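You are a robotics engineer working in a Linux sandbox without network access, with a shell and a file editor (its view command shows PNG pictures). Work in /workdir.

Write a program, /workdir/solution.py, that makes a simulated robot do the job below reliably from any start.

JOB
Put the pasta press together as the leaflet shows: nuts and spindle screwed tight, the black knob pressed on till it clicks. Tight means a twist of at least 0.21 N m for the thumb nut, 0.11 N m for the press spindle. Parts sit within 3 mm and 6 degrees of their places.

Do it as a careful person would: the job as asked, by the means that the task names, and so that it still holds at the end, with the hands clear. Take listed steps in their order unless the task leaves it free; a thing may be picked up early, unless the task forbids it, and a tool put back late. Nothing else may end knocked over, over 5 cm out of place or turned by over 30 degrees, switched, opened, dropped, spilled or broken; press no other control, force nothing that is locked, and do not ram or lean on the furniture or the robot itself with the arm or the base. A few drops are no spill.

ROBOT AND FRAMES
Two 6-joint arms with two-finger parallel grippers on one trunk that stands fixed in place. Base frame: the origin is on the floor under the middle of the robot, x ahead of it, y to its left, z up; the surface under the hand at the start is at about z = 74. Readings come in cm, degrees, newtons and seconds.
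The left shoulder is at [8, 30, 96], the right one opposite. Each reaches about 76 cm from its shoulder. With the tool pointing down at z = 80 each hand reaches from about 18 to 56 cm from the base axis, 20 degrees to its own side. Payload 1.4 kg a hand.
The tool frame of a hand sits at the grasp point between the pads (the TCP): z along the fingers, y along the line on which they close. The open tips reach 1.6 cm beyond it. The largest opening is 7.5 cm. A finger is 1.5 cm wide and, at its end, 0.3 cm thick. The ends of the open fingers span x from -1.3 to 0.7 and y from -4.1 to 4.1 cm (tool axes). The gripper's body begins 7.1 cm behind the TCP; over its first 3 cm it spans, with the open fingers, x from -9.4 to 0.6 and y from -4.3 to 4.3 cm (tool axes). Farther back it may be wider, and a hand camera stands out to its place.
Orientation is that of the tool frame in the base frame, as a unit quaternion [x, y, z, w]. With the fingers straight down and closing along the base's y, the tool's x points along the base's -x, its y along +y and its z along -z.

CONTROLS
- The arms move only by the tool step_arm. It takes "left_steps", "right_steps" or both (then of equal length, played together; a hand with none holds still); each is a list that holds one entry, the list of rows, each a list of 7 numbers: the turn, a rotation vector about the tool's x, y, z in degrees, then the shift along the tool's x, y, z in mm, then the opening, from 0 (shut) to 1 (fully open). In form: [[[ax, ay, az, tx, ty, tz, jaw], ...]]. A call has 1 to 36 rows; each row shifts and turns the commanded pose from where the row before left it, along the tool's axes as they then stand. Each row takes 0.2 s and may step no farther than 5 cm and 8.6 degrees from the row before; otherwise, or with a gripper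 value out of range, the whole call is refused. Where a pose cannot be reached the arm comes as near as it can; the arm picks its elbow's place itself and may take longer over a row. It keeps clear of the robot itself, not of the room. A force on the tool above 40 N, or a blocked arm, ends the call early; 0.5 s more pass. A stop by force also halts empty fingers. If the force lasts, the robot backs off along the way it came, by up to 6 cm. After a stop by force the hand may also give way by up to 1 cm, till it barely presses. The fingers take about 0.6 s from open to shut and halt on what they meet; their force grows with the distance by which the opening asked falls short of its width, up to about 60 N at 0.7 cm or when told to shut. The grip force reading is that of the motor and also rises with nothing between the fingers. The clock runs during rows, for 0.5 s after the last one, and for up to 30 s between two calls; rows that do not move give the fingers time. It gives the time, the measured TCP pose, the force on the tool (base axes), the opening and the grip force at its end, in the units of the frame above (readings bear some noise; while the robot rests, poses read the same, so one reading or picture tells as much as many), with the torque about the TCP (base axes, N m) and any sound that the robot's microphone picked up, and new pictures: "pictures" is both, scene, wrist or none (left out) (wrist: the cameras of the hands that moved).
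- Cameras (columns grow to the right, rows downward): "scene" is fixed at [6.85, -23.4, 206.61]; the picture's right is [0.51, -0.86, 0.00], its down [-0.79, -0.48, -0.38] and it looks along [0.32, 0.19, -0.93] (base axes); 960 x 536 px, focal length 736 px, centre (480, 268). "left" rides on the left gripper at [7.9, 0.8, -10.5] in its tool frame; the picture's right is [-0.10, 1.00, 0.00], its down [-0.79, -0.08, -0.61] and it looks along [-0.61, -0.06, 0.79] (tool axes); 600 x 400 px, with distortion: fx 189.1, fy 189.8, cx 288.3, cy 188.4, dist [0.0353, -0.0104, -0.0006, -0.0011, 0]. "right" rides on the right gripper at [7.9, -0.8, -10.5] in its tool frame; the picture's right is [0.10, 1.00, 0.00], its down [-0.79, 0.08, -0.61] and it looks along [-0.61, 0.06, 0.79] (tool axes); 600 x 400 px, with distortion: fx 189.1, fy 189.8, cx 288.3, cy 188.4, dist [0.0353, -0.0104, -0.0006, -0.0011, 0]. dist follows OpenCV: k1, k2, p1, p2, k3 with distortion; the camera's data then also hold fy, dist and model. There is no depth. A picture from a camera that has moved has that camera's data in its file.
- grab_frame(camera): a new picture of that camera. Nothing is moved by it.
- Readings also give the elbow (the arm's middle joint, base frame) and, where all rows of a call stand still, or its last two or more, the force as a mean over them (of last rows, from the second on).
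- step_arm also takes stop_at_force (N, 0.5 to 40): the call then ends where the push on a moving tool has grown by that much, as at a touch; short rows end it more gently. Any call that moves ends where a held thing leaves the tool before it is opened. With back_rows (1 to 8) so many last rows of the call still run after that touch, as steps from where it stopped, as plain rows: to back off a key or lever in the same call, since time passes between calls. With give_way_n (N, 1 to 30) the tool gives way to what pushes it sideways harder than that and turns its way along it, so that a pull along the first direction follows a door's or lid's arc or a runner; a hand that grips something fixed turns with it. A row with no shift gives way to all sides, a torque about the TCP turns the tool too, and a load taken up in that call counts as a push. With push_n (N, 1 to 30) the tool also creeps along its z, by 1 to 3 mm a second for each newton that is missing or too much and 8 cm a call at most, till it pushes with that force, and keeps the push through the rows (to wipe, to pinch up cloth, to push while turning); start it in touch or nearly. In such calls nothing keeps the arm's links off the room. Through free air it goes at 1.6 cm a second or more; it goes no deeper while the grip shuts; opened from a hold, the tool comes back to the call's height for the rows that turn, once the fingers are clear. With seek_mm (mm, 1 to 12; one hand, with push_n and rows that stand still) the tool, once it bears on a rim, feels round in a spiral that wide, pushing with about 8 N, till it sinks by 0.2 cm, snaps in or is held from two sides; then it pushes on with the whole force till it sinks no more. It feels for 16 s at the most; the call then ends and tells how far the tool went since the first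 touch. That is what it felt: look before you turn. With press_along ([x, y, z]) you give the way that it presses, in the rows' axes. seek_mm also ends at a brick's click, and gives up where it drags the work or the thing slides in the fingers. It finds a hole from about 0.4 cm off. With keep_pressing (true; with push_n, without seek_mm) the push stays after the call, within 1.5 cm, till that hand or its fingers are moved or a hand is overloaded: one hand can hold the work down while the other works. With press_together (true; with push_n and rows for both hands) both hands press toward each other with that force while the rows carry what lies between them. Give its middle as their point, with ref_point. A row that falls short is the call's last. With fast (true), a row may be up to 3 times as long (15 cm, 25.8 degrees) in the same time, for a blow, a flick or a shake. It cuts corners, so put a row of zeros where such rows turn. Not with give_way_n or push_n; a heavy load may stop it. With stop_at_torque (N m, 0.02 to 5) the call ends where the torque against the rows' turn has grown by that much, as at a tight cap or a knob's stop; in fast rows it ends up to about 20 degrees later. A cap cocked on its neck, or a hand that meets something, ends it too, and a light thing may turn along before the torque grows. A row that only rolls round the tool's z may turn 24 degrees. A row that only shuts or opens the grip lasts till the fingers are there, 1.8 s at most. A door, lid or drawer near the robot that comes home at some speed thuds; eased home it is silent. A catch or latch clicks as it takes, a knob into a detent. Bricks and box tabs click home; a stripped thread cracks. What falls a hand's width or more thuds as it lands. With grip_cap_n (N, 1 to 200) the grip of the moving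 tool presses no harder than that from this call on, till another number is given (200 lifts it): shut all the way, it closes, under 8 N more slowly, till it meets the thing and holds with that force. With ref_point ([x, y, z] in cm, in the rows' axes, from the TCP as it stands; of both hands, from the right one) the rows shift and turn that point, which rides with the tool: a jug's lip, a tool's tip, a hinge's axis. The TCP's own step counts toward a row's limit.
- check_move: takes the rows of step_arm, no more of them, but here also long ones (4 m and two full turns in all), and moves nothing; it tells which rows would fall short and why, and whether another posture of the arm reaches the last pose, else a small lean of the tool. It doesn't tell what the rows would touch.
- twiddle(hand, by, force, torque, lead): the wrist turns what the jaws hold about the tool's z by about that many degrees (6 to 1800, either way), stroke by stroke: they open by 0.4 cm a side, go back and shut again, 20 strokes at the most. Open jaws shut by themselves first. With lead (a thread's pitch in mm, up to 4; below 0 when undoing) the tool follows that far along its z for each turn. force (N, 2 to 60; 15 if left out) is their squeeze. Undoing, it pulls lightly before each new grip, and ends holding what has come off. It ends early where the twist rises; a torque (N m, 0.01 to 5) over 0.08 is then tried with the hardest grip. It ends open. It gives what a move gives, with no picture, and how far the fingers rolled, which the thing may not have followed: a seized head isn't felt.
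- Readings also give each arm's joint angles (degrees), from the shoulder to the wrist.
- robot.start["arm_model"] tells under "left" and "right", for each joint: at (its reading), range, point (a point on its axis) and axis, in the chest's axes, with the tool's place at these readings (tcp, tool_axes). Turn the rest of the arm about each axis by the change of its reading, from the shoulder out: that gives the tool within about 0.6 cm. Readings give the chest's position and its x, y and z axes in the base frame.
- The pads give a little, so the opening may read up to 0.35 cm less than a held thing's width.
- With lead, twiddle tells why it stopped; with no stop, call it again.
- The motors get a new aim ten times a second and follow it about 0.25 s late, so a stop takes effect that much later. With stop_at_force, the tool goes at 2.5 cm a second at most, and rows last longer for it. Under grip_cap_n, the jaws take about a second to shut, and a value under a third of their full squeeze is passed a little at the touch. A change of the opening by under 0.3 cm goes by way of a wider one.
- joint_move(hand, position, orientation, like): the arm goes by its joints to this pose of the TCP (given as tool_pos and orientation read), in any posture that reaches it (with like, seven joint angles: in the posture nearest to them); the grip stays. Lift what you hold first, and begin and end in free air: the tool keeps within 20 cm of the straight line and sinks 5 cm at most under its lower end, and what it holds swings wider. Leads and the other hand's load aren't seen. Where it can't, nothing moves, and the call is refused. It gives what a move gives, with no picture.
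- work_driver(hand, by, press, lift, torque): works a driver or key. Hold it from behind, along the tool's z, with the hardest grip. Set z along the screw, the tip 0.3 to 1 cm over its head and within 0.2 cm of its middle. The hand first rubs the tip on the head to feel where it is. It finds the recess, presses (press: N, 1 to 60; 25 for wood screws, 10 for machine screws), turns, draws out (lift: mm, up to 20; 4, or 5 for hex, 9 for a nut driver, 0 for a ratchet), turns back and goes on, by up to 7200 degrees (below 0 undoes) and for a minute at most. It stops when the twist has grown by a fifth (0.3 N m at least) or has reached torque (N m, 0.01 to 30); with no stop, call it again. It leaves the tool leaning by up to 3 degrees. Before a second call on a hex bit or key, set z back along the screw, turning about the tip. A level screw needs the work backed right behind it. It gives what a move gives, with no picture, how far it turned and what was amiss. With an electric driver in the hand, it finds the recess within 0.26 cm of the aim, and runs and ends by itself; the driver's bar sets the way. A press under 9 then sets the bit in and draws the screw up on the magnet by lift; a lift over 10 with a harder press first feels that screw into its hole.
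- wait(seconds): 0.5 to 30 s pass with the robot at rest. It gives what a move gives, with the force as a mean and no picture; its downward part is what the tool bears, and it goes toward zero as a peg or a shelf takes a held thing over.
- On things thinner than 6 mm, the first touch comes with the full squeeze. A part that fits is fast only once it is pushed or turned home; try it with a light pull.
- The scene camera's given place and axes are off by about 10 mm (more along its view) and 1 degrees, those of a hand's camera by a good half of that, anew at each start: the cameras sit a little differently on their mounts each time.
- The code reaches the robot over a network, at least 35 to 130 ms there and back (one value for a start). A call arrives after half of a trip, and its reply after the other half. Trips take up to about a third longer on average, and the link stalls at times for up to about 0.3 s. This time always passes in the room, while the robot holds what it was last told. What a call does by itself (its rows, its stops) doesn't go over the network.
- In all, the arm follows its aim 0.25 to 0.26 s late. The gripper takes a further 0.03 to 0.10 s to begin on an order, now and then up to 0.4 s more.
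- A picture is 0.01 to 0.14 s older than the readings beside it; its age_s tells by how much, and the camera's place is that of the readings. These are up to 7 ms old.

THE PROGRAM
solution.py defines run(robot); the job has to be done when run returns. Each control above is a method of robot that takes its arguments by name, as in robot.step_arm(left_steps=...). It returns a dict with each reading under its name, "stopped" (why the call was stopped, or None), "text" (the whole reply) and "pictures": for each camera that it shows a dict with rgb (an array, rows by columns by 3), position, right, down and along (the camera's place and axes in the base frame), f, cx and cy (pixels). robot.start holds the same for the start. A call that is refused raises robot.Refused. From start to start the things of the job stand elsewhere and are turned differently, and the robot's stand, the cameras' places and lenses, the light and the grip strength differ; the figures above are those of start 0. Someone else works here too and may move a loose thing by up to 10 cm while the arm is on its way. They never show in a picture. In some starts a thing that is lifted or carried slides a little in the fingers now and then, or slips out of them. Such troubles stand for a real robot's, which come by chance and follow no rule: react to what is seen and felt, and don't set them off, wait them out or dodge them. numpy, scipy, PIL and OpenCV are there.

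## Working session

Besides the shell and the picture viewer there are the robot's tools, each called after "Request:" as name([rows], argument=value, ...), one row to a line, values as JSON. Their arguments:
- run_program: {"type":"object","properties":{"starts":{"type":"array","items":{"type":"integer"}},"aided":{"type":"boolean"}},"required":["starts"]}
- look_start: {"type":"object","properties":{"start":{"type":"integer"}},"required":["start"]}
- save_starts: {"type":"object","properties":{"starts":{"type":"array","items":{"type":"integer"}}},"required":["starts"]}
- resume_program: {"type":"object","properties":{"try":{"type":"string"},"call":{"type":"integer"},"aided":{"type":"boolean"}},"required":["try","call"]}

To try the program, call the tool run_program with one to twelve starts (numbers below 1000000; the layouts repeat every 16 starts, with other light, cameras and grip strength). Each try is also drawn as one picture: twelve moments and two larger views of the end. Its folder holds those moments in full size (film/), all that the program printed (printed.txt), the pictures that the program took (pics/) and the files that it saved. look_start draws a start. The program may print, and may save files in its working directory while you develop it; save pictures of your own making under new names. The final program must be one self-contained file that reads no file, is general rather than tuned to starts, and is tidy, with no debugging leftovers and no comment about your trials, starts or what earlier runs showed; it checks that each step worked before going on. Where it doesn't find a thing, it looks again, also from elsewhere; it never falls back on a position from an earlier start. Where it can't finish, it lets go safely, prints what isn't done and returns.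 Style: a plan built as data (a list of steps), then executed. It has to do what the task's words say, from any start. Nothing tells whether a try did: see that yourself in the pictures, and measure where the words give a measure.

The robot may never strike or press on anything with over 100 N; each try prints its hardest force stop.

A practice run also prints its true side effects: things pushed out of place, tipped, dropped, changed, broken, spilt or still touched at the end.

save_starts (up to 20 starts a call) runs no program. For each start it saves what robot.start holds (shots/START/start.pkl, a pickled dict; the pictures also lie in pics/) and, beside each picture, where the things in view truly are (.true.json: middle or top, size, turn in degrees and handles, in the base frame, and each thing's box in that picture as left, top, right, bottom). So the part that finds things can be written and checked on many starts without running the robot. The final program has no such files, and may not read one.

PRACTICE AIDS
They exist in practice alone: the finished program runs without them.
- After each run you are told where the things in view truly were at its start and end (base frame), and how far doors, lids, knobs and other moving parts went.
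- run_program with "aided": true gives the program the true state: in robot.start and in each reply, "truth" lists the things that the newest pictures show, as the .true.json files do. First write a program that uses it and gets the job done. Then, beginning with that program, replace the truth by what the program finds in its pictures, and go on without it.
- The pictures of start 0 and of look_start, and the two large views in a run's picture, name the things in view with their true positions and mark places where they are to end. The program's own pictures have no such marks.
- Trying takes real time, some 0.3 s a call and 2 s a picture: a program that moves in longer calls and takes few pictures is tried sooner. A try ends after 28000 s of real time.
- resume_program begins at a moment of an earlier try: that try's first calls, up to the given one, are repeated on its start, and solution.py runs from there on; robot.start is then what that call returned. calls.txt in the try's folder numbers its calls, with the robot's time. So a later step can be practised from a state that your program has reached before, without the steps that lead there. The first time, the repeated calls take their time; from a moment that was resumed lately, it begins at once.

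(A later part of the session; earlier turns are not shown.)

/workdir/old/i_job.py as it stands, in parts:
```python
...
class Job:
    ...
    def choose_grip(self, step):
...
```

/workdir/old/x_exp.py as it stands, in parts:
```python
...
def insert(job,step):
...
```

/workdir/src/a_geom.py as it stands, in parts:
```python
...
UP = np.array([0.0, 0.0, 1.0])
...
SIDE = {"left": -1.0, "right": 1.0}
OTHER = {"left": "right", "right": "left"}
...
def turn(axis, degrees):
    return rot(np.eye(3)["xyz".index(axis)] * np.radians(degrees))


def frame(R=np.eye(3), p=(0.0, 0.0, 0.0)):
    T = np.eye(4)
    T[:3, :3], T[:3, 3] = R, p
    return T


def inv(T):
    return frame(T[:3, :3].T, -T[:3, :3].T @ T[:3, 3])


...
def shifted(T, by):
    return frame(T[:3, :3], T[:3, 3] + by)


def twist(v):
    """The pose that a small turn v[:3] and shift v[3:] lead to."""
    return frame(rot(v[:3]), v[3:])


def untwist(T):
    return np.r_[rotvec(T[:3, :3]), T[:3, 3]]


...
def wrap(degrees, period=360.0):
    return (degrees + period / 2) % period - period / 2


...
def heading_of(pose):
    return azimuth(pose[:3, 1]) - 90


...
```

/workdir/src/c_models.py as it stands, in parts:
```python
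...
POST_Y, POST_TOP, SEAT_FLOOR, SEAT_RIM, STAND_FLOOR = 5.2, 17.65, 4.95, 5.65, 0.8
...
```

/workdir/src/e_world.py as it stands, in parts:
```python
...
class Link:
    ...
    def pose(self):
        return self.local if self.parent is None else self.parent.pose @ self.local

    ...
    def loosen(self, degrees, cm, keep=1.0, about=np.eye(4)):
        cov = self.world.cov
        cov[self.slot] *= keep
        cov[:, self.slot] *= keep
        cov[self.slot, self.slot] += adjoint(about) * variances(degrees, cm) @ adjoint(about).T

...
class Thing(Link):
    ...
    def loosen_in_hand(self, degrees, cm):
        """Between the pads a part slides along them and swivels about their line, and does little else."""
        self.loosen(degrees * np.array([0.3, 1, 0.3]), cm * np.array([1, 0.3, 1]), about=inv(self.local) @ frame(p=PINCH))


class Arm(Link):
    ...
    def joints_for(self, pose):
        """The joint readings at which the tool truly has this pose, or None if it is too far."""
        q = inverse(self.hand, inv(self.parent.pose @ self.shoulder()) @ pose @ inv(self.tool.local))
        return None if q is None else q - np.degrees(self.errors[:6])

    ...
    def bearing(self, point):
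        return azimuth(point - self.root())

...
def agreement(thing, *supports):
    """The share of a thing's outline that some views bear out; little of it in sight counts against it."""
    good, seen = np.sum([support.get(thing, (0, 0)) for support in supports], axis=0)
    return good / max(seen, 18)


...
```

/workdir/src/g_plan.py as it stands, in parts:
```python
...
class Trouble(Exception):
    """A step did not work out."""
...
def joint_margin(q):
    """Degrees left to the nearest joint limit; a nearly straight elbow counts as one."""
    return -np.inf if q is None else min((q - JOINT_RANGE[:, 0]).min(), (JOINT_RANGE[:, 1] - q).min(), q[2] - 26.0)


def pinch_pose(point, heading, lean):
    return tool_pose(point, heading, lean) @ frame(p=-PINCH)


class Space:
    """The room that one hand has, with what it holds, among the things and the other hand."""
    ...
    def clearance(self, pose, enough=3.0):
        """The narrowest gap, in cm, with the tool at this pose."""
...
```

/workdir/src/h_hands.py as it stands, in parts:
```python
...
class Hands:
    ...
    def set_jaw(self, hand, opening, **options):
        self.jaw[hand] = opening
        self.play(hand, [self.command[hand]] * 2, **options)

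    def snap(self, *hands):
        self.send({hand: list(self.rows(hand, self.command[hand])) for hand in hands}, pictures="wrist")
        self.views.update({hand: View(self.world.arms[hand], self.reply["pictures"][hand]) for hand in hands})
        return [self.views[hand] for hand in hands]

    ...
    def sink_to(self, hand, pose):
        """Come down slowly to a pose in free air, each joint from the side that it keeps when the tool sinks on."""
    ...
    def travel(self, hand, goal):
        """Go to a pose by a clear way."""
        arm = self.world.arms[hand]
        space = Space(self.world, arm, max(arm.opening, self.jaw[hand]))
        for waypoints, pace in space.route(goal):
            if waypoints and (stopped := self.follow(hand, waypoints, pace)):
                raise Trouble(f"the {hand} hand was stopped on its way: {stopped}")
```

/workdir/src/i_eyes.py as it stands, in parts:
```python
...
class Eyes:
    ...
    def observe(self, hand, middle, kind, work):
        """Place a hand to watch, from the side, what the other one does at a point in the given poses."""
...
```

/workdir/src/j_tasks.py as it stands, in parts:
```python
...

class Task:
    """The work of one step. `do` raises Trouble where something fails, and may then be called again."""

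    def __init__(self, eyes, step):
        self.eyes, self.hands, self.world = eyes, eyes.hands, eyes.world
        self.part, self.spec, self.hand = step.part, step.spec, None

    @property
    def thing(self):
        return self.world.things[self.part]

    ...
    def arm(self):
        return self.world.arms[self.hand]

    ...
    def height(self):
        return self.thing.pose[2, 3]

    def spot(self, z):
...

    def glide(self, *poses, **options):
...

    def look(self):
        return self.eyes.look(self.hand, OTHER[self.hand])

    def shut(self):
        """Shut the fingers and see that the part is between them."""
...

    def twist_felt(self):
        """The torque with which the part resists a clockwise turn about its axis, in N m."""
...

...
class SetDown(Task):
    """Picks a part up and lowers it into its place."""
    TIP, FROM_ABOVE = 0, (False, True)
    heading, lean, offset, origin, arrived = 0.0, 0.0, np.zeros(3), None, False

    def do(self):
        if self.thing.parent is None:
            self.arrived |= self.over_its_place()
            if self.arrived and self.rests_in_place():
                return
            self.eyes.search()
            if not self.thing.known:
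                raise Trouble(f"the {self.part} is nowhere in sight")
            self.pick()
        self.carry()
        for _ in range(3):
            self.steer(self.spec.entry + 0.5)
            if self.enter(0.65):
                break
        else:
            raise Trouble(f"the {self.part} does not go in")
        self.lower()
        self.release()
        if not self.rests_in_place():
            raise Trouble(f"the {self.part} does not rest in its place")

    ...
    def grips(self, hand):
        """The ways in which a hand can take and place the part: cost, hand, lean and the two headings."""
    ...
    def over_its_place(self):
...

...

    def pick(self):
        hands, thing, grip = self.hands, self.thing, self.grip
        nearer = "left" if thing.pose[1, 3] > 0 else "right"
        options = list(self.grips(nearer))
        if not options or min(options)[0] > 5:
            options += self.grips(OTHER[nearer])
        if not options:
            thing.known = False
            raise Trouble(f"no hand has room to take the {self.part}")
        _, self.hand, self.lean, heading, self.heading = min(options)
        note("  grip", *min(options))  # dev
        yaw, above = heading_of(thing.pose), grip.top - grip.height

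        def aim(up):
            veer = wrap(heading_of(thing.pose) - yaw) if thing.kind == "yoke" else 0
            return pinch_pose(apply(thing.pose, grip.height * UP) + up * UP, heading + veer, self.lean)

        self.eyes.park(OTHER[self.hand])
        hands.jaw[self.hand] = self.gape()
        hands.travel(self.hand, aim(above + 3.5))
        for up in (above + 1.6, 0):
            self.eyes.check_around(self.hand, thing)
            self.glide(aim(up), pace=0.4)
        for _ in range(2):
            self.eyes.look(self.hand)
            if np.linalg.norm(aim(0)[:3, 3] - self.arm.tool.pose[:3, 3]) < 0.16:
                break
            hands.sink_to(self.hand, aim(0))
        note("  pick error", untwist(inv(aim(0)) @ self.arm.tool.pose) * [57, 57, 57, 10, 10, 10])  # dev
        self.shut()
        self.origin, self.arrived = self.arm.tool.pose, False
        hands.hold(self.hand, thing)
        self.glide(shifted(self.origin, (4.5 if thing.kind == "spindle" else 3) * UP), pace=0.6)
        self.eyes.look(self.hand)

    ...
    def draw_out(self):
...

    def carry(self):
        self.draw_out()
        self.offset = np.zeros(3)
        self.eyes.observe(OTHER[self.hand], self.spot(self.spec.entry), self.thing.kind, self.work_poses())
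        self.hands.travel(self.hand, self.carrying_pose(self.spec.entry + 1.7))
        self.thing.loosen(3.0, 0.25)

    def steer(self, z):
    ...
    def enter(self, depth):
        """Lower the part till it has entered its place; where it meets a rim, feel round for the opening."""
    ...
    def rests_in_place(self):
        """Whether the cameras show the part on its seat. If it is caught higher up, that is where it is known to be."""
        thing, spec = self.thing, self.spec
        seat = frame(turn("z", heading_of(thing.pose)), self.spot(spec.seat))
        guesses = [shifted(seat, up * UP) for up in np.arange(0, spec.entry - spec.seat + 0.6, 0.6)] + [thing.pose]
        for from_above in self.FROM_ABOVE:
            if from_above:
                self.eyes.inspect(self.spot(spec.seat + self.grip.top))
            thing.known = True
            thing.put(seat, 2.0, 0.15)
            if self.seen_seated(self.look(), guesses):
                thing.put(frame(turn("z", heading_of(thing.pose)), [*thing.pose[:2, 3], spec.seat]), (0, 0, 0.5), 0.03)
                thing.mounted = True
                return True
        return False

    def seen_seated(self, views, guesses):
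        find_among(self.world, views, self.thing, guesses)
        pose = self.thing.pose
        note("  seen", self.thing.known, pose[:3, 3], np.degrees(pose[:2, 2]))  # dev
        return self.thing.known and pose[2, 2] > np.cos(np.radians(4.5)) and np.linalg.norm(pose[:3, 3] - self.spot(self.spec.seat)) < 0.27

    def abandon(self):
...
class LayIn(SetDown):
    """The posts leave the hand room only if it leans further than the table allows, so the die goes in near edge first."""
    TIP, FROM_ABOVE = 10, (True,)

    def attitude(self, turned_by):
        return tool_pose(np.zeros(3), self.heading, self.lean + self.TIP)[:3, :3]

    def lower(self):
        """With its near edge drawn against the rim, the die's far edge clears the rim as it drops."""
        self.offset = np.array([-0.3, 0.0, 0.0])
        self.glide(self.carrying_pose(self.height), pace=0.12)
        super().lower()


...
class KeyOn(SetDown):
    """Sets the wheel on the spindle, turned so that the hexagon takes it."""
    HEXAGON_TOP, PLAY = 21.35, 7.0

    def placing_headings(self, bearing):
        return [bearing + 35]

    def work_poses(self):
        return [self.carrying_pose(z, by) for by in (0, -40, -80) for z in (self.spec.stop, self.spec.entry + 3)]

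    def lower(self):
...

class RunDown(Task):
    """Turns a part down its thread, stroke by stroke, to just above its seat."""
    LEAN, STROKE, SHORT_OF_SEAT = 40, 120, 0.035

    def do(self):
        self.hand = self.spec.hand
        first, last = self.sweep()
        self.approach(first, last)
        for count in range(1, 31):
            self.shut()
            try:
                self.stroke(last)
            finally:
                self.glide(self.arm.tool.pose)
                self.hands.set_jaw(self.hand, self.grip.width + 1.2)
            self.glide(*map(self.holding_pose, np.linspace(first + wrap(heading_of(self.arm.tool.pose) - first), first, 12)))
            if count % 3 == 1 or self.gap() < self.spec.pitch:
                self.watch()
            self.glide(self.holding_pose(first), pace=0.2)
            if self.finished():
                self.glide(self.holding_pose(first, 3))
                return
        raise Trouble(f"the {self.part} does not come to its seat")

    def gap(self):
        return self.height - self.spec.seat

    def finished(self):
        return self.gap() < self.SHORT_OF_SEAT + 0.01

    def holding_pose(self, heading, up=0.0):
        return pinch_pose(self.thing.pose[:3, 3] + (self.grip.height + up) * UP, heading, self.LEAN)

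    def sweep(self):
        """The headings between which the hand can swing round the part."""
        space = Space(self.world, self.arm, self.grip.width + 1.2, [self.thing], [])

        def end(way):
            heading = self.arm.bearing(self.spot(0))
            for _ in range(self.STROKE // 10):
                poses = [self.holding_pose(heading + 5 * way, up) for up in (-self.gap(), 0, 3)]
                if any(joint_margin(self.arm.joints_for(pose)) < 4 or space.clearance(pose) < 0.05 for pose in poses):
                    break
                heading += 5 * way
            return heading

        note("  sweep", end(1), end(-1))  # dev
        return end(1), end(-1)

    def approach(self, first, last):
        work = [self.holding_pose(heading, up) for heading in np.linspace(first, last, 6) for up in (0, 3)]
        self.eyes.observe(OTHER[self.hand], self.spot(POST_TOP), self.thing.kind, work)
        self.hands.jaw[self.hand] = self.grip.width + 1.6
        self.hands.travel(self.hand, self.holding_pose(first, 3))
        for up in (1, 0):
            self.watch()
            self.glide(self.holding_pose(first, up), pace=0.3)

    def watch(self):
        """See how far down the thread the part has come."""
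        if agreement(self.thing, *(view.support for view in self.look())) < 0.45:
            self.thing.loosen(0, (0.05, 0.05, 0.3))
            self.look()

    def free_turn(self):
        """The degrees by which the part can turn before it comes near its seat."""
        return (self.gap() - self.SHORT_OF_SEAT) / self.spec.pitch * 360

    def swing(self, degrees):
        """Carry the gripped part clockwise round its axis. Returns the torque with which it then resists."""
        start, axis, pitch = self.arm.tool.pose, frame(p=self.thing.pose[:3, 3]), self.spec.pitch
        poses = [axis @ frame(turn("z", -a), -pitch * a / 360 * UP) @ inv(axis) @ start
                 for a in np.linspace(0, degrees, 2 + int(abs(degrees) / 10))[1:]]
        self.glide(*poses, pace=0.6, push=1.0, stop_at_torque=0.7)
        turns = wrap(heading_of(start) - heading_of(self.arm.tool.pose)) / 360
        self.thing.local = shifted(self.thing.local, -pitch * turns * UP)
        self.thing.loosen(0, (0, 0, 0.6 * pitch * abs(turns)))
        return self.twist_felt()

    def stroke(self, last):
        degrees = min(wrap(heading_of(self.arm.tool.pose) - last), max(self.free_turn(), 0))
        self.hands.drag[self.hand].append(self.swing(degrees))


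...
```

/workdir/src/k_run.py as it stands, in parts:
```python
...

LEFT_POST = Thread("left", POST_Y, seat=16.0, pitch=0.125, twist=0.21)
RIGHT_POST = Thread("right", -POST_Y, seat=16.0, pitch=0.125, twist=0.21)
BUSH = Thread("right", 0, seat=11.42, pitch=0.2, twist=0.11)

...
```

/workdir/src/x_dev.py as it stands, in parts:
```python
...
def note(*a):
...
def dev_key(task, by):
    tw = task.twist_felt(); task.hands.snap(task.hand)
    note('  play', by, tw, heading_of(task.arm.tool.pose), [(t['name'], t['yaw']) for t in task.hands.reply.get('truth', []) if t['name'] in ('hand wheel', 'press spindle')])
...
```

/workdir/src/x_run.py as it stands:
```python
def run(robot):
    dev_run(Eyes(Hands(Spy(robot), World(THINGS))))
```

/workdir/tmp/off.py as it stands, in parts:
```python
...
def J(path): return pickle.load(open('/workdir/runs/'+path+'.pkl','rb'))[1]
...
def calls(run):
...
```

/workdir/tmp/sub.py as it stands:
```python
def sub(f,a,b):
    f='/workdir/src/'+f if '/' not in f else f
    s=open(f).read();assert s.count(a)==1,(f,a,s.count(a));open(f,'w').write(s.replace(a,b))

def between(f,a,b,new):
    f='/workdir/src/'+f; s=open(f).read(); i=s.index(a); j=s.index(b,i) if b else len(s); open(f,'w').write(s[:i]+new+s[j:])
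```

```bash
cd /workdir && python - <<'E'
import sys; sys.path.insert(0,'tmp')
from sub import sub, between
between('j_tasks.py','class RunDown(Task):',None,'''class RunDown(Task):
    """Turns a part down its thread, stroke by stroke, till it meets its seat."""
    LEAN, STROKE, MARGIN = 40, 120, 0.17
    BRISK, SLOW, NIBBLE = Swing(STROKE + 5, 0.6, 0.7), Swing(35, 0.15, 0.45), Swing(4.5, 0.3, 1.0)
    firm = 0

    def do(self):
        self.hand, self.firm = self.spec.hand, 0
        first, last = self.sweep()
        self.approach(first, last)
        for count in range(30):
            self.settle(self.holding_pose(first), within=0.25)
            self.shut()
            try:
                self.stroke(last)
            finally:
                self.glide(self.arm.tool.pose)
                self.hands.set_jaw(self.hand, self.grip.width + 1.2)
            self.glide(*map(self.holding_pose, np.linspace(first + wrap(heading_of(self.arm.tool.pose) - first), first, 12)))
            if count % 3 == 0 or self.finished():
                self.watch()
            if self.finished():
                self.glide(self.holding_pose(first, 3))
                return
            self.glide(self.holding_pose(first), pace=0.2)
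        raise Trouble(f"the {self.part} does not come to its seat")

    def turn_left(self):
        """The degrees that the part has yet to turn, going by its height."""
        return (self.height - self.spec.seat) / self.spec.pitch * 360

    def finished(self):
        return self.firm >= 2 or self.turn_left() < 45

    def holding_pose(self, heading, up=0.0):
        return pinch_pose(self.thing.pose[:3, 3] + (self.grip.height + up) * UP, heading, self.LEAN) @ frame(p=(0, 0, 0.2))

    def sweep(self):
        """The headings between which the hand can swing round the part."""
        space = Space(self.world, self.arm, self.grip.width + 1.2, [self.thing], [])

        def end(way):
            heading = self.arm.bearing(self.spot(0))
            for _ in range(self.STROKE // 10):
                poses = [self.holding_pose(heading + 5 * way, up) for up in (self.spec.seat - self.height, 0, 3)]
                if any(joint_margin(self.arm.joints_for(pose)) < 4 or space.clearance(pose) < -0.1 for pose in poses):
                    break
                heading += 5 * way
            return heading

        note("  sweep", end(1), end(-1))  # dev
        return end(1), end(-1)

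    def approach(self, first, last):
        work = [self.holding_pose(heading, up) for heading in np.linspace(first, last, 6) for up in (0, 3)]
        self.eyes.observe(OTHER[self.hand], self.spot(POST_TOP), self.thing.kind, work)
        self.hands.jaw[self.hand] = self.grip.width + 1.6
        self.hands.travel(self.hand, self.holding_pose(first, 3))
        for up in (1, 0):
            self.watch()
            self.glide(self.holding_pose(first, up), pace=0.3)

    def watch(self):
        """See that the part has come as far down the thread as its turns say."""
        if agreement(self.thing, *(view.support for view in self.look())) < 0.4:
            note("  LOOSENED")  # dev
            self.thing.loosen(0, (0.05, 0.05, 0.3))
            self.look()

    def swing(self, grasp, degrees, manner):
        """Carry the part, gripped in the given pose, further clockwise round its axis. Returns whether it stopped early."""
        axis, pitch, start = frame(p=self.thing.pose[:3, 3]), self.spec.pitch, self.arm.tool.pose
        angles = wrap(heading_of(grasp) - heading_of(start)) + np.linspace(0, degrees, 2 + int(abs(degrees) / 10))[1:]
        poses = [axis @ frame(turn("z", -a), -pitch * a / 360 * UP) @ inv(axis) @ grasp for a in angles]
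        stopped = self.glide(*poses, pace=manner.pace, push=1.0, stop_at_torque=manner.stop)
        turns = wrap(heading_of(start) - heading_of(self.arm.tool.pose)) / 360
        self.thing.local = shifted(self.thing.local, -pitch * turns * UP)
        if self.arm.opening < self.grip.width - 0.6:
            raise Trouble(f"the fingers came off the {self.part}")
        return stopped is not None

    def stroke(self, last):
        """Turn briskly well above the seat, slowly near it, and in nibbles once the part resists."""
        grasp, drag, resists = self.arm.tool.pose, self.hands.drag[self.hand], self.firm > 0
        felt = []  # dev
        for _ in range(50):
            left, free = wrap(heading_of(self.arm.tool.pose) - last), self.turn_left() - 90
            if self.finished() or left < self.NIBBLE.degrees:
                break
            manner = self.NIBBLE if resists else self.BRISK if free > self.SLOW.degrees else self.SLOW
            resists |= self.swing(grasp, min(manner.degrees, left, max(free, self.SLOW.degrees)), manner)
            felt.append("BSN"[[self.BRISK, self.SLOW, self.NIBBLE].index(manner)] + "%.2f" % self.twist_felt())  # dev
            if self.twist_felt() - np.median(drag) > self.spec.twist + self.MARGIN:
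                self.firm, resists = self.firm + 1, True
            elif manner is self.BRISK:
                drag.append(self.twist_felt())
        note("  stroke", round(self.turn_left()), np.median(drag), *felt)  # dev
        if self.firm >= 2 and self.turn_left() > 540:
            self.swing(grasp, wrap(heading_of(self.arm.tool.pose) - heading_of(grasp)), self.BRISK)
            raise Trouble(f"the {self.part} binds above its seat")


class Tighten(RunDown):
    """Turns a part down its thread till the twist on its seat has twice been well above what is asked."""

    def finished(self):
        return self.firm >= 2
''')
sub('j_tasks.py','''

class Task:''','''# How far a threaded part is turned at a time, at what pace, and the growth of the twist that ends it.
Swing = namedtuple("Swing", "degrees pace stop")


class Task:''')
sub('j_tasks.py','''    def look(self):
        return self.eyes.look(self.hand, OTHER[self.hand])
''','''    def look(self, **options):
        return self.eyes.look(self.hand, OTHER[self.hand], **options)

    def settle(self, pose, within):
        """Whether the tool rests near enough to a pose; if not, it comes down to it anew."""
        near = np.linalg.norm(pose[:3, 3] - self.arm.tool.pose[:3, 3]) < within
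        if not near:
            note("  resettle", self.arm.tool.pose[:3, 3] - pose[:3, 3])  # dev
            self.hands.sink_to(self.hand, pose)
        return near
''')
sub('j_tasks.py','''            if np.linalg.norm(aim(0)[:3, 3] - self.arm.tool.pose[:3, 3]) < 0.16:
                break
            hands.sink_to(self.hand, aim(0))
''','''            if self.settle(aim(0), within=0.16):
                break
''')
sub('j_tasks.py','''        self.thing.loosen(3.0, 0.25)
''','')
sub('j_tasks.py','''            if self.enter(0.65):
                break
''','''            if self.enter(0.65):
                break
            self.draw_out()
            self.thing.loosen_in_hand(3.0, 0.25)
            self.look(tries=4)
''')
sub('j_tasks.py','(0, 0, 0.5), 0.03)','(0, 0, 0.5), (0.03, 0.03, 0))')
sub('j_tasks.py','''    TIP, FROM_ABOVE = 0, (False, True)
''','''    TIP, FROM_ABOVE, MOST_TILT, MOST_OFFSET = 0, (False, True), 4.5, 0.27
''')
sub('j_tasks.py','TIP, FROM_ABOVE = 10, (True,)','TIP, FROM_ABOVE, MOST_TILT, MOST_OFFSET = 10, (False, False), 5.0, 0.38')
sub('j_tasks.py','''        return self.thing.known and pose[2, 2] > np.cos(np.radians(4.5)) and np.linalg.norm(pose[:3, 3] - self.spot(self.spec.seat)) < 0.27
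''','''        return (self.thing.known and pose[2, 2] > np.cos(np.radians(self.MOST_TILT))
                and np.linalg.norm(pose[:3, 3] - self.spot(self.spec.seat)) < self.MOST_OFFSET)
''')
between('j_tasks.py','''    def pick(self):
        hands, thing''','''        yaw, above =''','''    def choose_grip(self):
        """The hand, its lean and its headings for taking and placing. A part caught over its place is taken as it was left."""
        if self.hand is not None and self.over_its_place():
            return self.hand, self.lean, self.heading, self.heading
        nearer = "left" if self.thing.pose[1, 3] > 0 else "right"
        options = list(self.grips(nearer))
        if not options or min(options)[0] > 5:
            options += self.grips(OTHER[nearer])
        if not options:
            self.thing.known = False
            raise Trouble(f"no hand has room to take the {self.part}")
        note("  grip", *min(options))  # dev
        return min(options)[1:]

    def pick(self):
        hands, thing, grip = self.hands, self.thing, self.grip
        self.hand, self.lean, heading, self.heading = self.choose_grip()
        lean = self.lean + self.TIP * self.over_its_place()
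''')
sub('j_tasks.py','heading + veer, self.lean)','heading + veer, lean)')
sub('j_tasks.py','21.35, 7.0','21.35, 9.5')
sub('k_run.py','POST_Y, seat=16.0, pitch=0.125, twist=0.21)\nRIGHT','POST_Y, seat=15.97, pitch=0.125, twist=0.21)\nRIGHT')
sub('k_run.py','seat=16.0,','seat=15.97,')
sub('k_run.py','seat=11.42','seat=11.38')
s=open('src/x_dev.py').read()
s=s.replace("tw = task.twist_felt(); task.hands.snap(task.hand)","tw = task.twist_felt()")
open('src/x_dev.py','w').write(s)
E
sed -n 1,16p src/j_tasks.py; python build.py src/x_dev.py src/x_run.py; cat tmp/fake.py; export OMP_NUM_THREADS=1; time python tmp/fake.py 0 v | grep -E "sweep|stroke|Troub|FAIL|done|rror" | tail -30
```

```text
from i_eyes import *  # build:drop
from collections import namedtuple

# Where a part is pinched above its foot, its width there, and the height that the fingers have to pass.
Grip = namedtuple("Grip", "height width top")
GRIPS = {"die": Grip(1.8, 4.6, 2.0), "barrel": Grip(7.3, 5.6, 8.5), "piston": Grip(3.6, 2.2, 4.2),
         "yoke": Grip(1.4, 3.6, 2.2), "nut": Grip(1.4, 3.0, 1.6), "spindle": Grip(6.6, 2.8, 8.0),
         "wheel": Grip(2.1, 2.9, 2.3), "knob": Grip(1.4, 2.2, 2.1)}
# How far a threaded part is turned at a time, at what pace, and the growth of the twist that ends it.
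Swing = namedtuple("Swing", "degrees pace stop")


class Task:
    """The work of one step. `do` raises Trouble where something fails, and may then be called again."""

    def __init__(self, eyes, step):
"""offline planning test: fake robot, perfect knowledge"""
import sys,json,os,traceback
os.environ['OMP_NUM_THREADS']='1'
exec(open('/workdir/tmp/off.py').read())
VERB=len(sys.argv)>2
m.note=(lambda *a:print(*a)) if VERB else (lambda *a:None)
class Fake:
    class Refused(Exception): pass
    def __init__(s,S):
        s.start=pickle.load(open(f'/workdir/shots/{S}/start.pkl','rb')); s.r={k:v for k,v in s.start.items()}; s.n=0; s.t=0
        s.T={h:frame(Rotation.from_quat(s.r[h+'_orientation']).as_matrix(),s.r[h+'_tool_pos']) for h in SIDE}; s.worst=99
    def step_arm(s,**kw):
        s.n+=1; r=dict(s.r); r['stopped']=None; r['text']='heard: snap'
        for h in SIDE:
            for row in kw.get(h+'_steps',[[]])[0]:
                s.T[h]=s.T[h]@twist(np.r_[np.radians(row[:3]),np.array(row[3:6])/10]); s.t+=0.2
                held=s.w.held(h)
                r[h+'_opening']=max(row[6]*7.5,s.hands.gripped[h] if held else 0)
                q=inverse(h,s.T[h]); mg=min((q - JOINT_RANGE[:, 0]).min(), (JOINT_RANGE[:, 1] - q).min())
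                s.worst=min(s.worst,mg)
                if mg<0.5 and VERB: print('  LIMIT',h,q.round(1),[f.name for f in traceback.extract_stack()[-7:-2]])
            r[h+'_tool_pos']=s.T[h][:3,3]; r[h+'_orientation']=Rotation.from_matrix(s.T[h][:3,:3]).as_quat(); r[h+'_joint angles']=np.insert(inverse(h,s.T[h]),2,0)
        s.r=r; return r
class V:
    def __init__(s,arm): s.arm=arm
    support={}
m.agreement=lambda *a:1
SetDown.seen_seated=DropIn.seen_seated=lambda *a:True
def look(self,*hands):
    self.hands.robot.n+=1; self.hands.robot.pics=getattr(self.hands.robot,'pics',0)+len(hands)
    return [V(self.world.arms[h]) for h in hands]
Eyes.look=look
def shut(self):
    self.hands.set_jaw(self.hand,0.0); self.arm.opening=self.grip.width
Task.shut=shut
Task.twist_felt=lambda self: 0.07+(0.5 if self.height<self.spec.seat else 0)
if VERB:
    def tinit(s,*a): Exception.__init__(s,*a); print('  RAISE',a,[(f.name,f.lineno) for f in traceback.extract_stack()[-6:-1]])
    Trouble.__init__=tinit
m.dev_key=lambda *a:None
def layout(S,jitter=None):
    T={}
    for c in ('scene','left','right'):
        for t in json.load(open(f'/workdir/shots/{S}/pics/000_{c}.true.json'))['things']: T[(t['name'],tuple(t['centre']))]=t
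    T=list(T.values()); names=[t['name'] for t in T]
    if 'press spindle' not in names: T.append(dict(name='press spindle',centre=[48.5,-38,80],yaw=-90,foot_top_z=[74.8,0]))
    if 'leaflet' not in names: T.append(dict(name='leaflet',centre=[77,-5,80],yaw=-90,foot_top_z=[74,0]))
    return T
def make(S,things=None):
    f=Fake(S); w=World(THINGS); f.w=w; h=Hands(f,w); f.hands=h; e=Eyes(h)
    B=np.array([50,0 if S==13 else -5,74.])
    w.trunk.local=frame(p=-B); w.things['base'].known=True
    for a in w.arms.values(): a.tied=True
    T=things or layout(S); nuts=sorted([t for t in T if t['name']=='thumb nut'],key=lambda t:-t['centre'][1])
    for name,th in w.things.items():
        if th.kind in TRUE:
            t=nuts[name!='left nut'] if th.kind=='nut' else [t for t in T if t['name']==TRUE[th.kind]][0]
            th.put(frame(turn('z',t['yaw']+90),np.r_[t['centre'][:2],t['foot_top_z'][0]]-B),0,0); th.known=True
    st=w.things['stand']; st.known=True; st.put(frame(p=w.things['spindle'].pose[:3,3]*[1,1,0]),0,0)
    t=[t for t in T if t['name']=='leaflet'][0]; L=w.things['leaflet']; L.known=True
    L.put(frame(turn('z',t['yaw']+90),np.r_[t['centre'][:2],74]-B)@frame(p=(-9.5,0,0)),0,0)
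    for hand in SIDE: h.follow(hand,[inverse(hand,station(hand,*LOOKOUTS[-1]))])
    return f,e
if __name__=='__main__':
  for S in map(int,sys.argv[1].split(',')):
    f,e=make(S); t0=time.time(); out=[]
    for i,step in list(enumerate(PLAN))[1:]:
        task=step.task(e,step); t1=time.time(); m.note('==',step.words)
        ok=accomplish(task,step.words); out.append(f'{i}:{(task.hand or "-")[0]}{time.time()-t1:.0f}')
        if not ok: print('FAILED',step.words); break
    print(S,'calls',f.n,'pics',f.pics,'robot s',round(f.t),'cpu',round(time.time()-t0),'margin',round(f.worst,1),*out,flush=True)
  pick error [ 0.01  0.12 -0.07  1.07 -0.26  0.3 ]
  pick error [-0.07  0.49  0.27  1.03  0.69 -0.05]
  pick error [-0.04  0.29  0.12  1.28  0.59 -0.21]
  pick error [-0.09  0.11  0.1   0.83  0.76  0.56]
  pick error [ 0.04  0.14 -0.02  1.12 -0.3   0.73]
  sweep 25.89128600322845 -94.10871399677154
  RAISE ('the fingers came off the left nut',) [('<module>', 69), ('accomplish', 1776), ('do', 1646), ('stroke', 1722), ('swing', 1710)]
Trouble in the step 'run the left nut down': the fingers came off the left nut.
  sweep 25.89128600322845 -94.10871399677154
  RAISE ('the fingers came off the left nut',) [('<module>', 69), ('accomplish', 1776), ('do', 1646), ('stroke', 1722), ('swing', 1710)]
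Trouble in the step 'run the left nut down': the fingers came off the left nut.
  sweep 25.89128600322845 -94.10871399677154
  RAISE ('the fingers came off the left nut',) [('<module>', 69), ('accomplish', 1776), ('do', 1646), ('stroke', 1722), ('swing', 1710)]
Trouble in the step 'run the left nut down': the fingers came off the left nut.
  sweep 25.89128600322845 -94.10871399677154
  RAISE ('the fingers came off the left nut',) [('<module>', 69), ('accomplish', 1776), ('do', 1646), ('stroke', 1722), ('swing', 1710)]
Trouble in the step 'run the left nut down': the fingers came off the left nut.
  sweep 25.89128600322845 -94.10871399677154
  RAISE ('the fingers came off the left nut',) [('<module>', 69), ('accomplish', 1776), ('do', 1646), ('stroke', 1722), ('swing', 1710)]
Trouble in the step 'run the left nut down': the fingers came off the left nut.
  sweep 25.89128600322845 -94.10871399677154
  RAISE ('the fingers came off the left nut',) [('<module>', 69), ('accomplish', 1776), ('do', 1646), ('stroke', 1722), ('swing', 1710)]
Trouble in the step 'run the left nut down': the fingers came off the left nut.
FAILED run the left nut down
real	0m17.876s
user	0m17.778s
sys	0m0.092s
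```

```bash
cd /workdir && python - <<'E'
s=open('tmp/fake.py').read()
s=s.replace("s.hands.gripped[h] if held else 0)","getattr(s,'width',0) if row[6]==0 else 0)")
s=s.replace("    self.hands.set_jaw(self.hand,0.0); self.arm.opening=self.grip.width","    self.hands.robot.width=self.grip.width; self.hands.set_jaw(self.hand,0.0)")
s=s.replace("def look(self,*hands):","def look(self,*hands,**k):")
open('tmp/fake.py','w').write(s)
E
export OMP_NUM_THREADS=1; time python tmp/fake.py 0 v | grep -E "sweep|stroke.* [SN]|Troub|FAIL|done|calls|resettle" | tail -30
```

```text
  resettle [0.03 0.02 0.63]
  resettle [0.03 0.03 0.59]
  resettle [0.03 0.03 0.59]
  resettle [0.03 0.03 0.57]
  resettle [0.04 0.02 0.59]
  resettle [0.03 0.03 0.53]
  resettle [0.04 0.02 0.58]
  resettle [0.03 0.03 0.55]
  resettle [0.03 0.03 0.58]
  resettle [0.03 0.03 0.59]
  resettle [0.04 0.03 0.57]
  resettle [0.04 0.03 0.53]
  stroke 31 0.07 B0.07 S0.07 S0.07
  resettle [0.04 0.03 0.57]
  stroke -9 0.07 S0.57 N0.57
  sweep 25.89128600322845 -94.10871399677154
  stroke -11 0.07 S0.57 N0.57
  sweep 84.22774531795417 -35.772254682045826
  stroke -48 0.07 S0.57 N0.57
  resettle [ 0.06  0.12 -0.12]
  resettle [ 0.06  0.14 -0.12]
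  sweep 89.60445074600491 -30.39554925399509
  resettle [-0.72 -0.32 -0.99]
  stroke 2 0.07 S0.07 S0.07 S0.07 S0.07
  stroke -38 0.07 S0.57 N0.57
  resettle [-0.54  0.1  -1.31]
  resettle [-0.53 -0.04 -1.31]
  resettle [-0.52  0.24 -0.87]
  resettle [-0.52  0.25 -0.87]
0 calls 734 pics 203 robot s 1160 cpu 28 margin 0.4 1:l2 2:l2 3:l2 4:r2 5:l2 6:l2 7:r2 8:r3 9:l1 10:r1 11:r2 12:r3 13:r2 14:l2 15:-0
real	0m28.292s
user	0m28.225s
sys	0m0.056s
```

```bash
cd /workdir && export OMP_NUM_THREADS=1; python tmp/fake.py 0 v | sed -n '/== set the right nut/,/== tighten the left/p' | head -40
```

```text
== set the right nut on its post
  grip 2.1868921846658105 right 25 8.916877433301272 24.22774531795417
  resettle [-0.93 -0.69 -1.39]
    settle miss [-13.39  -9.63 -16.57] [ 1.39  2.84 -0.26]
  resettle [-1.34 -0.96 -1.66]
    settle miss [-0.75 -0.55 -1.08] [ 0.09  0.17 -0.01]
  pick error [ 0.09  0.17 -0.01  1.21 -0.43  0.63]
    settle miss [2.06 0.24 2.15] [ 0.13 -0.56 -0.05]
    settle miss [0.72 0.12 0.79] [ 0.04 -0.19 -0.01]
    settle miss [ 0.47 -0.09  0.41] [ 0.03 -0.11  0.  ]
  enter [ 0.05 -5.25 17.09] [0.0, 0.1, 0.0]
  enter [ 0.05 -5.25 17.09] [0.0, 0.1, 0.0]
  enter [ 0.05 -5.25 17.09] [0.0, 0.1, 0.0]
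== tighten the right nut
  sweep 84.22774531795417 -35.772254682045826
  resettle [-0.1  -0.06  0.73]
    settle miss [-1.72 -0.91 -2.97] [-0.56  0.34  0.41]
  stroke 2069 0.07500000000000001 B0.07
  resettle [0.   0.   0.82]
    settle miss [-0.6  -0.25 -0.96] [-0.17  0.1   0.11]
  stroke 1949 0.07 B0.07
  resettle [0.02 0.01 0.69]
    settle miss [-0.26 -0.23 -0.5 ] [-0.08  0.06  0.07]
  stroke 1829 0.07 B0.07
  resettle [0.02 0.02 0.66]
    settle miss [-0.24 -0.14 -0.37] [-0.07  0.04  0.05]
  stroke 1709 0.07 B0.07
  resettle [0.02 0.03 0.63]
    settle miss [-0.2  -0.02 -0.25] [-0.06  0.03  0.03]
  stroke 1589 0.07 B0.07
  resettle [0.02 0.02 0.6 ]
    settle miss [-0.19 -0.03 -0.18] [-0.05  0.02  0.02]
  stroke 1470 0.07 B0.07
  resettle [0.03 0.02 0.63]
    settle miss [-0.11  0.01 -0.2 ] [-0.03  0.02  0.02]
  stroke 1350 0.07 B0.07
  resettle [0.03 0.03 0.59]
    settle miss [-0.14 -0.03 -0.19] [-0.03  0.02  0.02]
  stroke 1230 0.07 B0.07
  resettle [0.03 0.03 0.59]
```

```bash
cd /workdir && cat > tmp/G.py <<'E'
exec(open('/workdir/tmp/off.py').read())
import re
for run in sys.argv[1:]:
    C=calls(run); sv={int(b):a for a,b in re.findall(r'SAVED (\w+) call (\d+)',open(f'/workdir/runs/{run}/log.txt').read())}
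    rd=lambda r,h:frame(Rotation.from_quat(r[h+'_orientation']).as_matrix(),r[h+'_tool_pos'])
    n0=min(sv); T=dict(J(run+'/s1').hands.command); st={h:'' for h in SIDE}; out={h:[] for h in SIDE}
    for n in range(n0+1,max(sv)+1):
        kw,r=C[n]
        for h in SIDE:
            for row in kw.get(h+'_steps',[[]])[0]: T[h]=T[h]@twist(np.r_[np.radians(row[:3]),np.array(row[3:6])/10])
            if r['stopped'] and h+'_steps' in kw: T[h]=rd(r,h); st[h]='*'
        if n in sv:
            B=J(run+'/'+sv[n]).hands.command
            for h in SIDE:
                d=untwist(inv(T[h])@B[h]); e=untwist(inv(rd(r,h))@B[h]); out[h].append('%s%.1f/%.1f(%.1f)'%(st[h],np.degrees(np.linalg.norm(d[:3])),np.linalg.norm(d[3:]),np.linalg.norm(e[3:])))
    for h in SIDE: print(run[-2:],h[0],*out[h])
E
python tmp/G.py 028_start{32,33,40,42,43,46}; cat runs/028_start{32,33,40,42,43,46}/log.txt | grep "settle miss" | python -c "
import sys,re,numpy as np
a=np.array([[float(x) for x in re.findall(r'-?\d+\.?\d*',l)] for l in sys.stdin]); print(len(a),np.percentile(np.linalg.norm(a[:,:3],axis=1),[50,75,90,97,100]).round(1),np.percentile(np.linalg.norm(a[:,3:],axis=1),[50,75,90,97,100]).round(2))"
```

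```text
32 l 0.3/0.2(0.6) 0.6/0.1(1.0) 0.2/0.1(0.2) 0.2/0.1(0.3) 0.1/0.1(1.0) 0.1/0.1(0.3) 0.1/0.1(0.4) 0.1/0.1(0.3) 0.1/0.1(0.2) 0.1/0.1(0.7) 0.1/0.1(0.8) 0.1/0.1(0.9) 0.1/0.1(1.0) 1.0/0.8(1.0) 1.0/0.7(0.5)
32 r 0.0/0.0(0.7) 0.0/0.0(0.4) 0.0/0.0(0.8) 0.3/0.2(0.8) 0.3/0.2(0.4) 0.3/0.2(0.4) 0.1/0.1(0.5) *0.0/0.0(0.8) *0.0/0.0(0.4) *0.0/0.0(0.8) *0.5/0.4(0.3) *0.5/0.4(0.4) *0.3/0.3(0.5) *0.3/0.2(0.4) *0.3/0.2(0.1)
33 l 0.4/0.2(0.4) 0.6/0.2(1.1) 0.4/0.1(0.4) 0.4/0.1(0.3) 0.4/0.1(0.5) 0.4/0.1(0.5) 0.4/0.1(0.4) 0.4/0.1(0.1) *0.0/0.0(0.4) *0.0/0.0(0.4) *0.0/0.0(0.3) *0.0/0.0(0.3) *0.0/0.0(0.4) *1.5/0.8(0.8) *1.5/0.3(0.3)
33 r 0.0/0.0(0.7) 0.0/0.0(0.3) 0.0/0.0(0.5) 0.2/0.1(1.0) 0.2/0.2(0.5) 0.2/0.2(0.2) 0.1/0.1(0.1) 0.1/0.1(1.1) 0.1/0.1(0.5) *0.0/0.0(0.7) *0.2/0.2(0.4) *0.2/0.2(0.6) *0.5/0.3(0.2) *0.5/0.3(0.3) *0.5/0.3(0.2)
40 l 0.3/0.1(0.2) 0.5/0.2(1.3) 0.4/0.1(0.2) 0.4/0.2(0.7) 0.2/0.5(1.1) 0.2/0.5(0.3) 0.2/0.5(0.4) 0.2/0.5(0.2) 0.2/0.5(0.8) 0.2/0.5(0.2) 0.2/0.5(0.3) 0.2/0.5(0.1) 0.2/0.5(0.2) 0.3/0.6(0.5) 0.3/0.6(0.4)
40 r 0.0/0.0(0.5) 0.0/0.0(0.4) 0.0/0.0(0.6) *0.8/0.5(0.9) *0.8/0.5(0.1) *0.8/0.5(0.2) *0.6/0.6(0.2) *0.6/0.6(0.7) *0.6/0.6(0.4) *0.6/0.6(0.8) *0.2/0.5(0.5) *0.2/0.5(0.3) *0.5/0.6(0.3) *0.5/0.6(0.4) *0.5/0.5(0.1)
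42 l 0.4/0.2(0.3) 0.9/0.3(1.2) 0.4/0.1(0.3) 0.4/0.1(0.3) 0.2/0.1(0.9) 0.2/0.1(0.4) 0.2/0.1(0.2) 0.2/0.1(0.3) *0.0/0.0(0.3) *0.0/0.0(0.5) *0.0/0.0(0.3) *0.0/0.0(0.5) *0.0/0.0(0.5) *1.3/0.8(0.8) *1.3/0.1(0.5)
42 r 0.0/0.0(0.9) 0.0/0.0(0.4) 0.0/0.0(0.5) 0.2/0.2(1.0) 0.2/0.1(0.5) 0.2/0.1(0.2) 0.1/0.1(1.1) *0.0/0.0(0.9) *0.0/0.0(0.7) *0.0/0.0(0.4) *0.9/0.4(0.8) *0.9/0.5(0.5) *0.8/0.4(0.1) *0.8/0.5(0.5) *0.8/0.4(0.1)
43 l 0.2/0.1(0.3) 0.3/0.1(1.2) 0.6/0.1(0.3) 0.6/0.3(0.6) 0.3/0.2(0.5) 0.3/0.2(0.6) 0.3/0.2(0.5) 0.3/0.1(0.1) 0.3/0.2(0.6) 0.3/0.1(0.3) 0.3/0.1(0.3) 0.3/0.1(0.1) 0.3/0.1(0.2) 0.5/0.3(0.7) 0.5/0.1(0.2)
43 r 0.0/0.0(0.7) 0.0/0.0(0.4) 0.0/0.0(0.4) 0.3/0.1(0.5) 0.3/0.1(0.5) 0.3/0.1(0.2) 0.2/0.1(0.2) 0.2/0.1(0.9) 0.2/0.1(0.3) 0.2/0.1(1.0) 0.4/0.2(0.8) 0.4/0.2(0.4) 0.2/0.1(0.2) 0.2/0.1(0.2) 0.2/0.1(0.1)
46 l 0.3/0.1(0.5) 0.5/0.1(1.2) 0.4/0.1(0.3) 0.4/0.1(0.2) 0.1/0.1(0.4) 0.1/0.1(0.4) 0.1/0.1(0.4) 0.1/0.1(0.1) 0.1/0.1(0.4) 0.1/0.1(0.3) 0.1/0.1(0.2) 0.1/0.1(0.2) 0.1/0.1(0.3) 0.5/0.3(0.6) 0.5/0.0(0.2)
46 r 0.0/0.0(0.3) 0.0/0.0(0.3) 0.0/0.0(0.5) 0.3/0.2(0.2) 0.3/0.2(0.2) 0.3/0.2(0.3) 0.2/0.1(0.3) 0.2/0.1(0.9) 0.2/0.1(0.5) 0.2/0.1(0.8) 0.4/0.2(0.5) 0.4/0.2(0.4) 0.4/0.1(0.5) 0.4/0.2(0.5) 0.4/0.1(0.3)
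472 [1.2 1.9 3.  4.3 7.8] [0.26 0.34 0.45 0.61 1.59]
```

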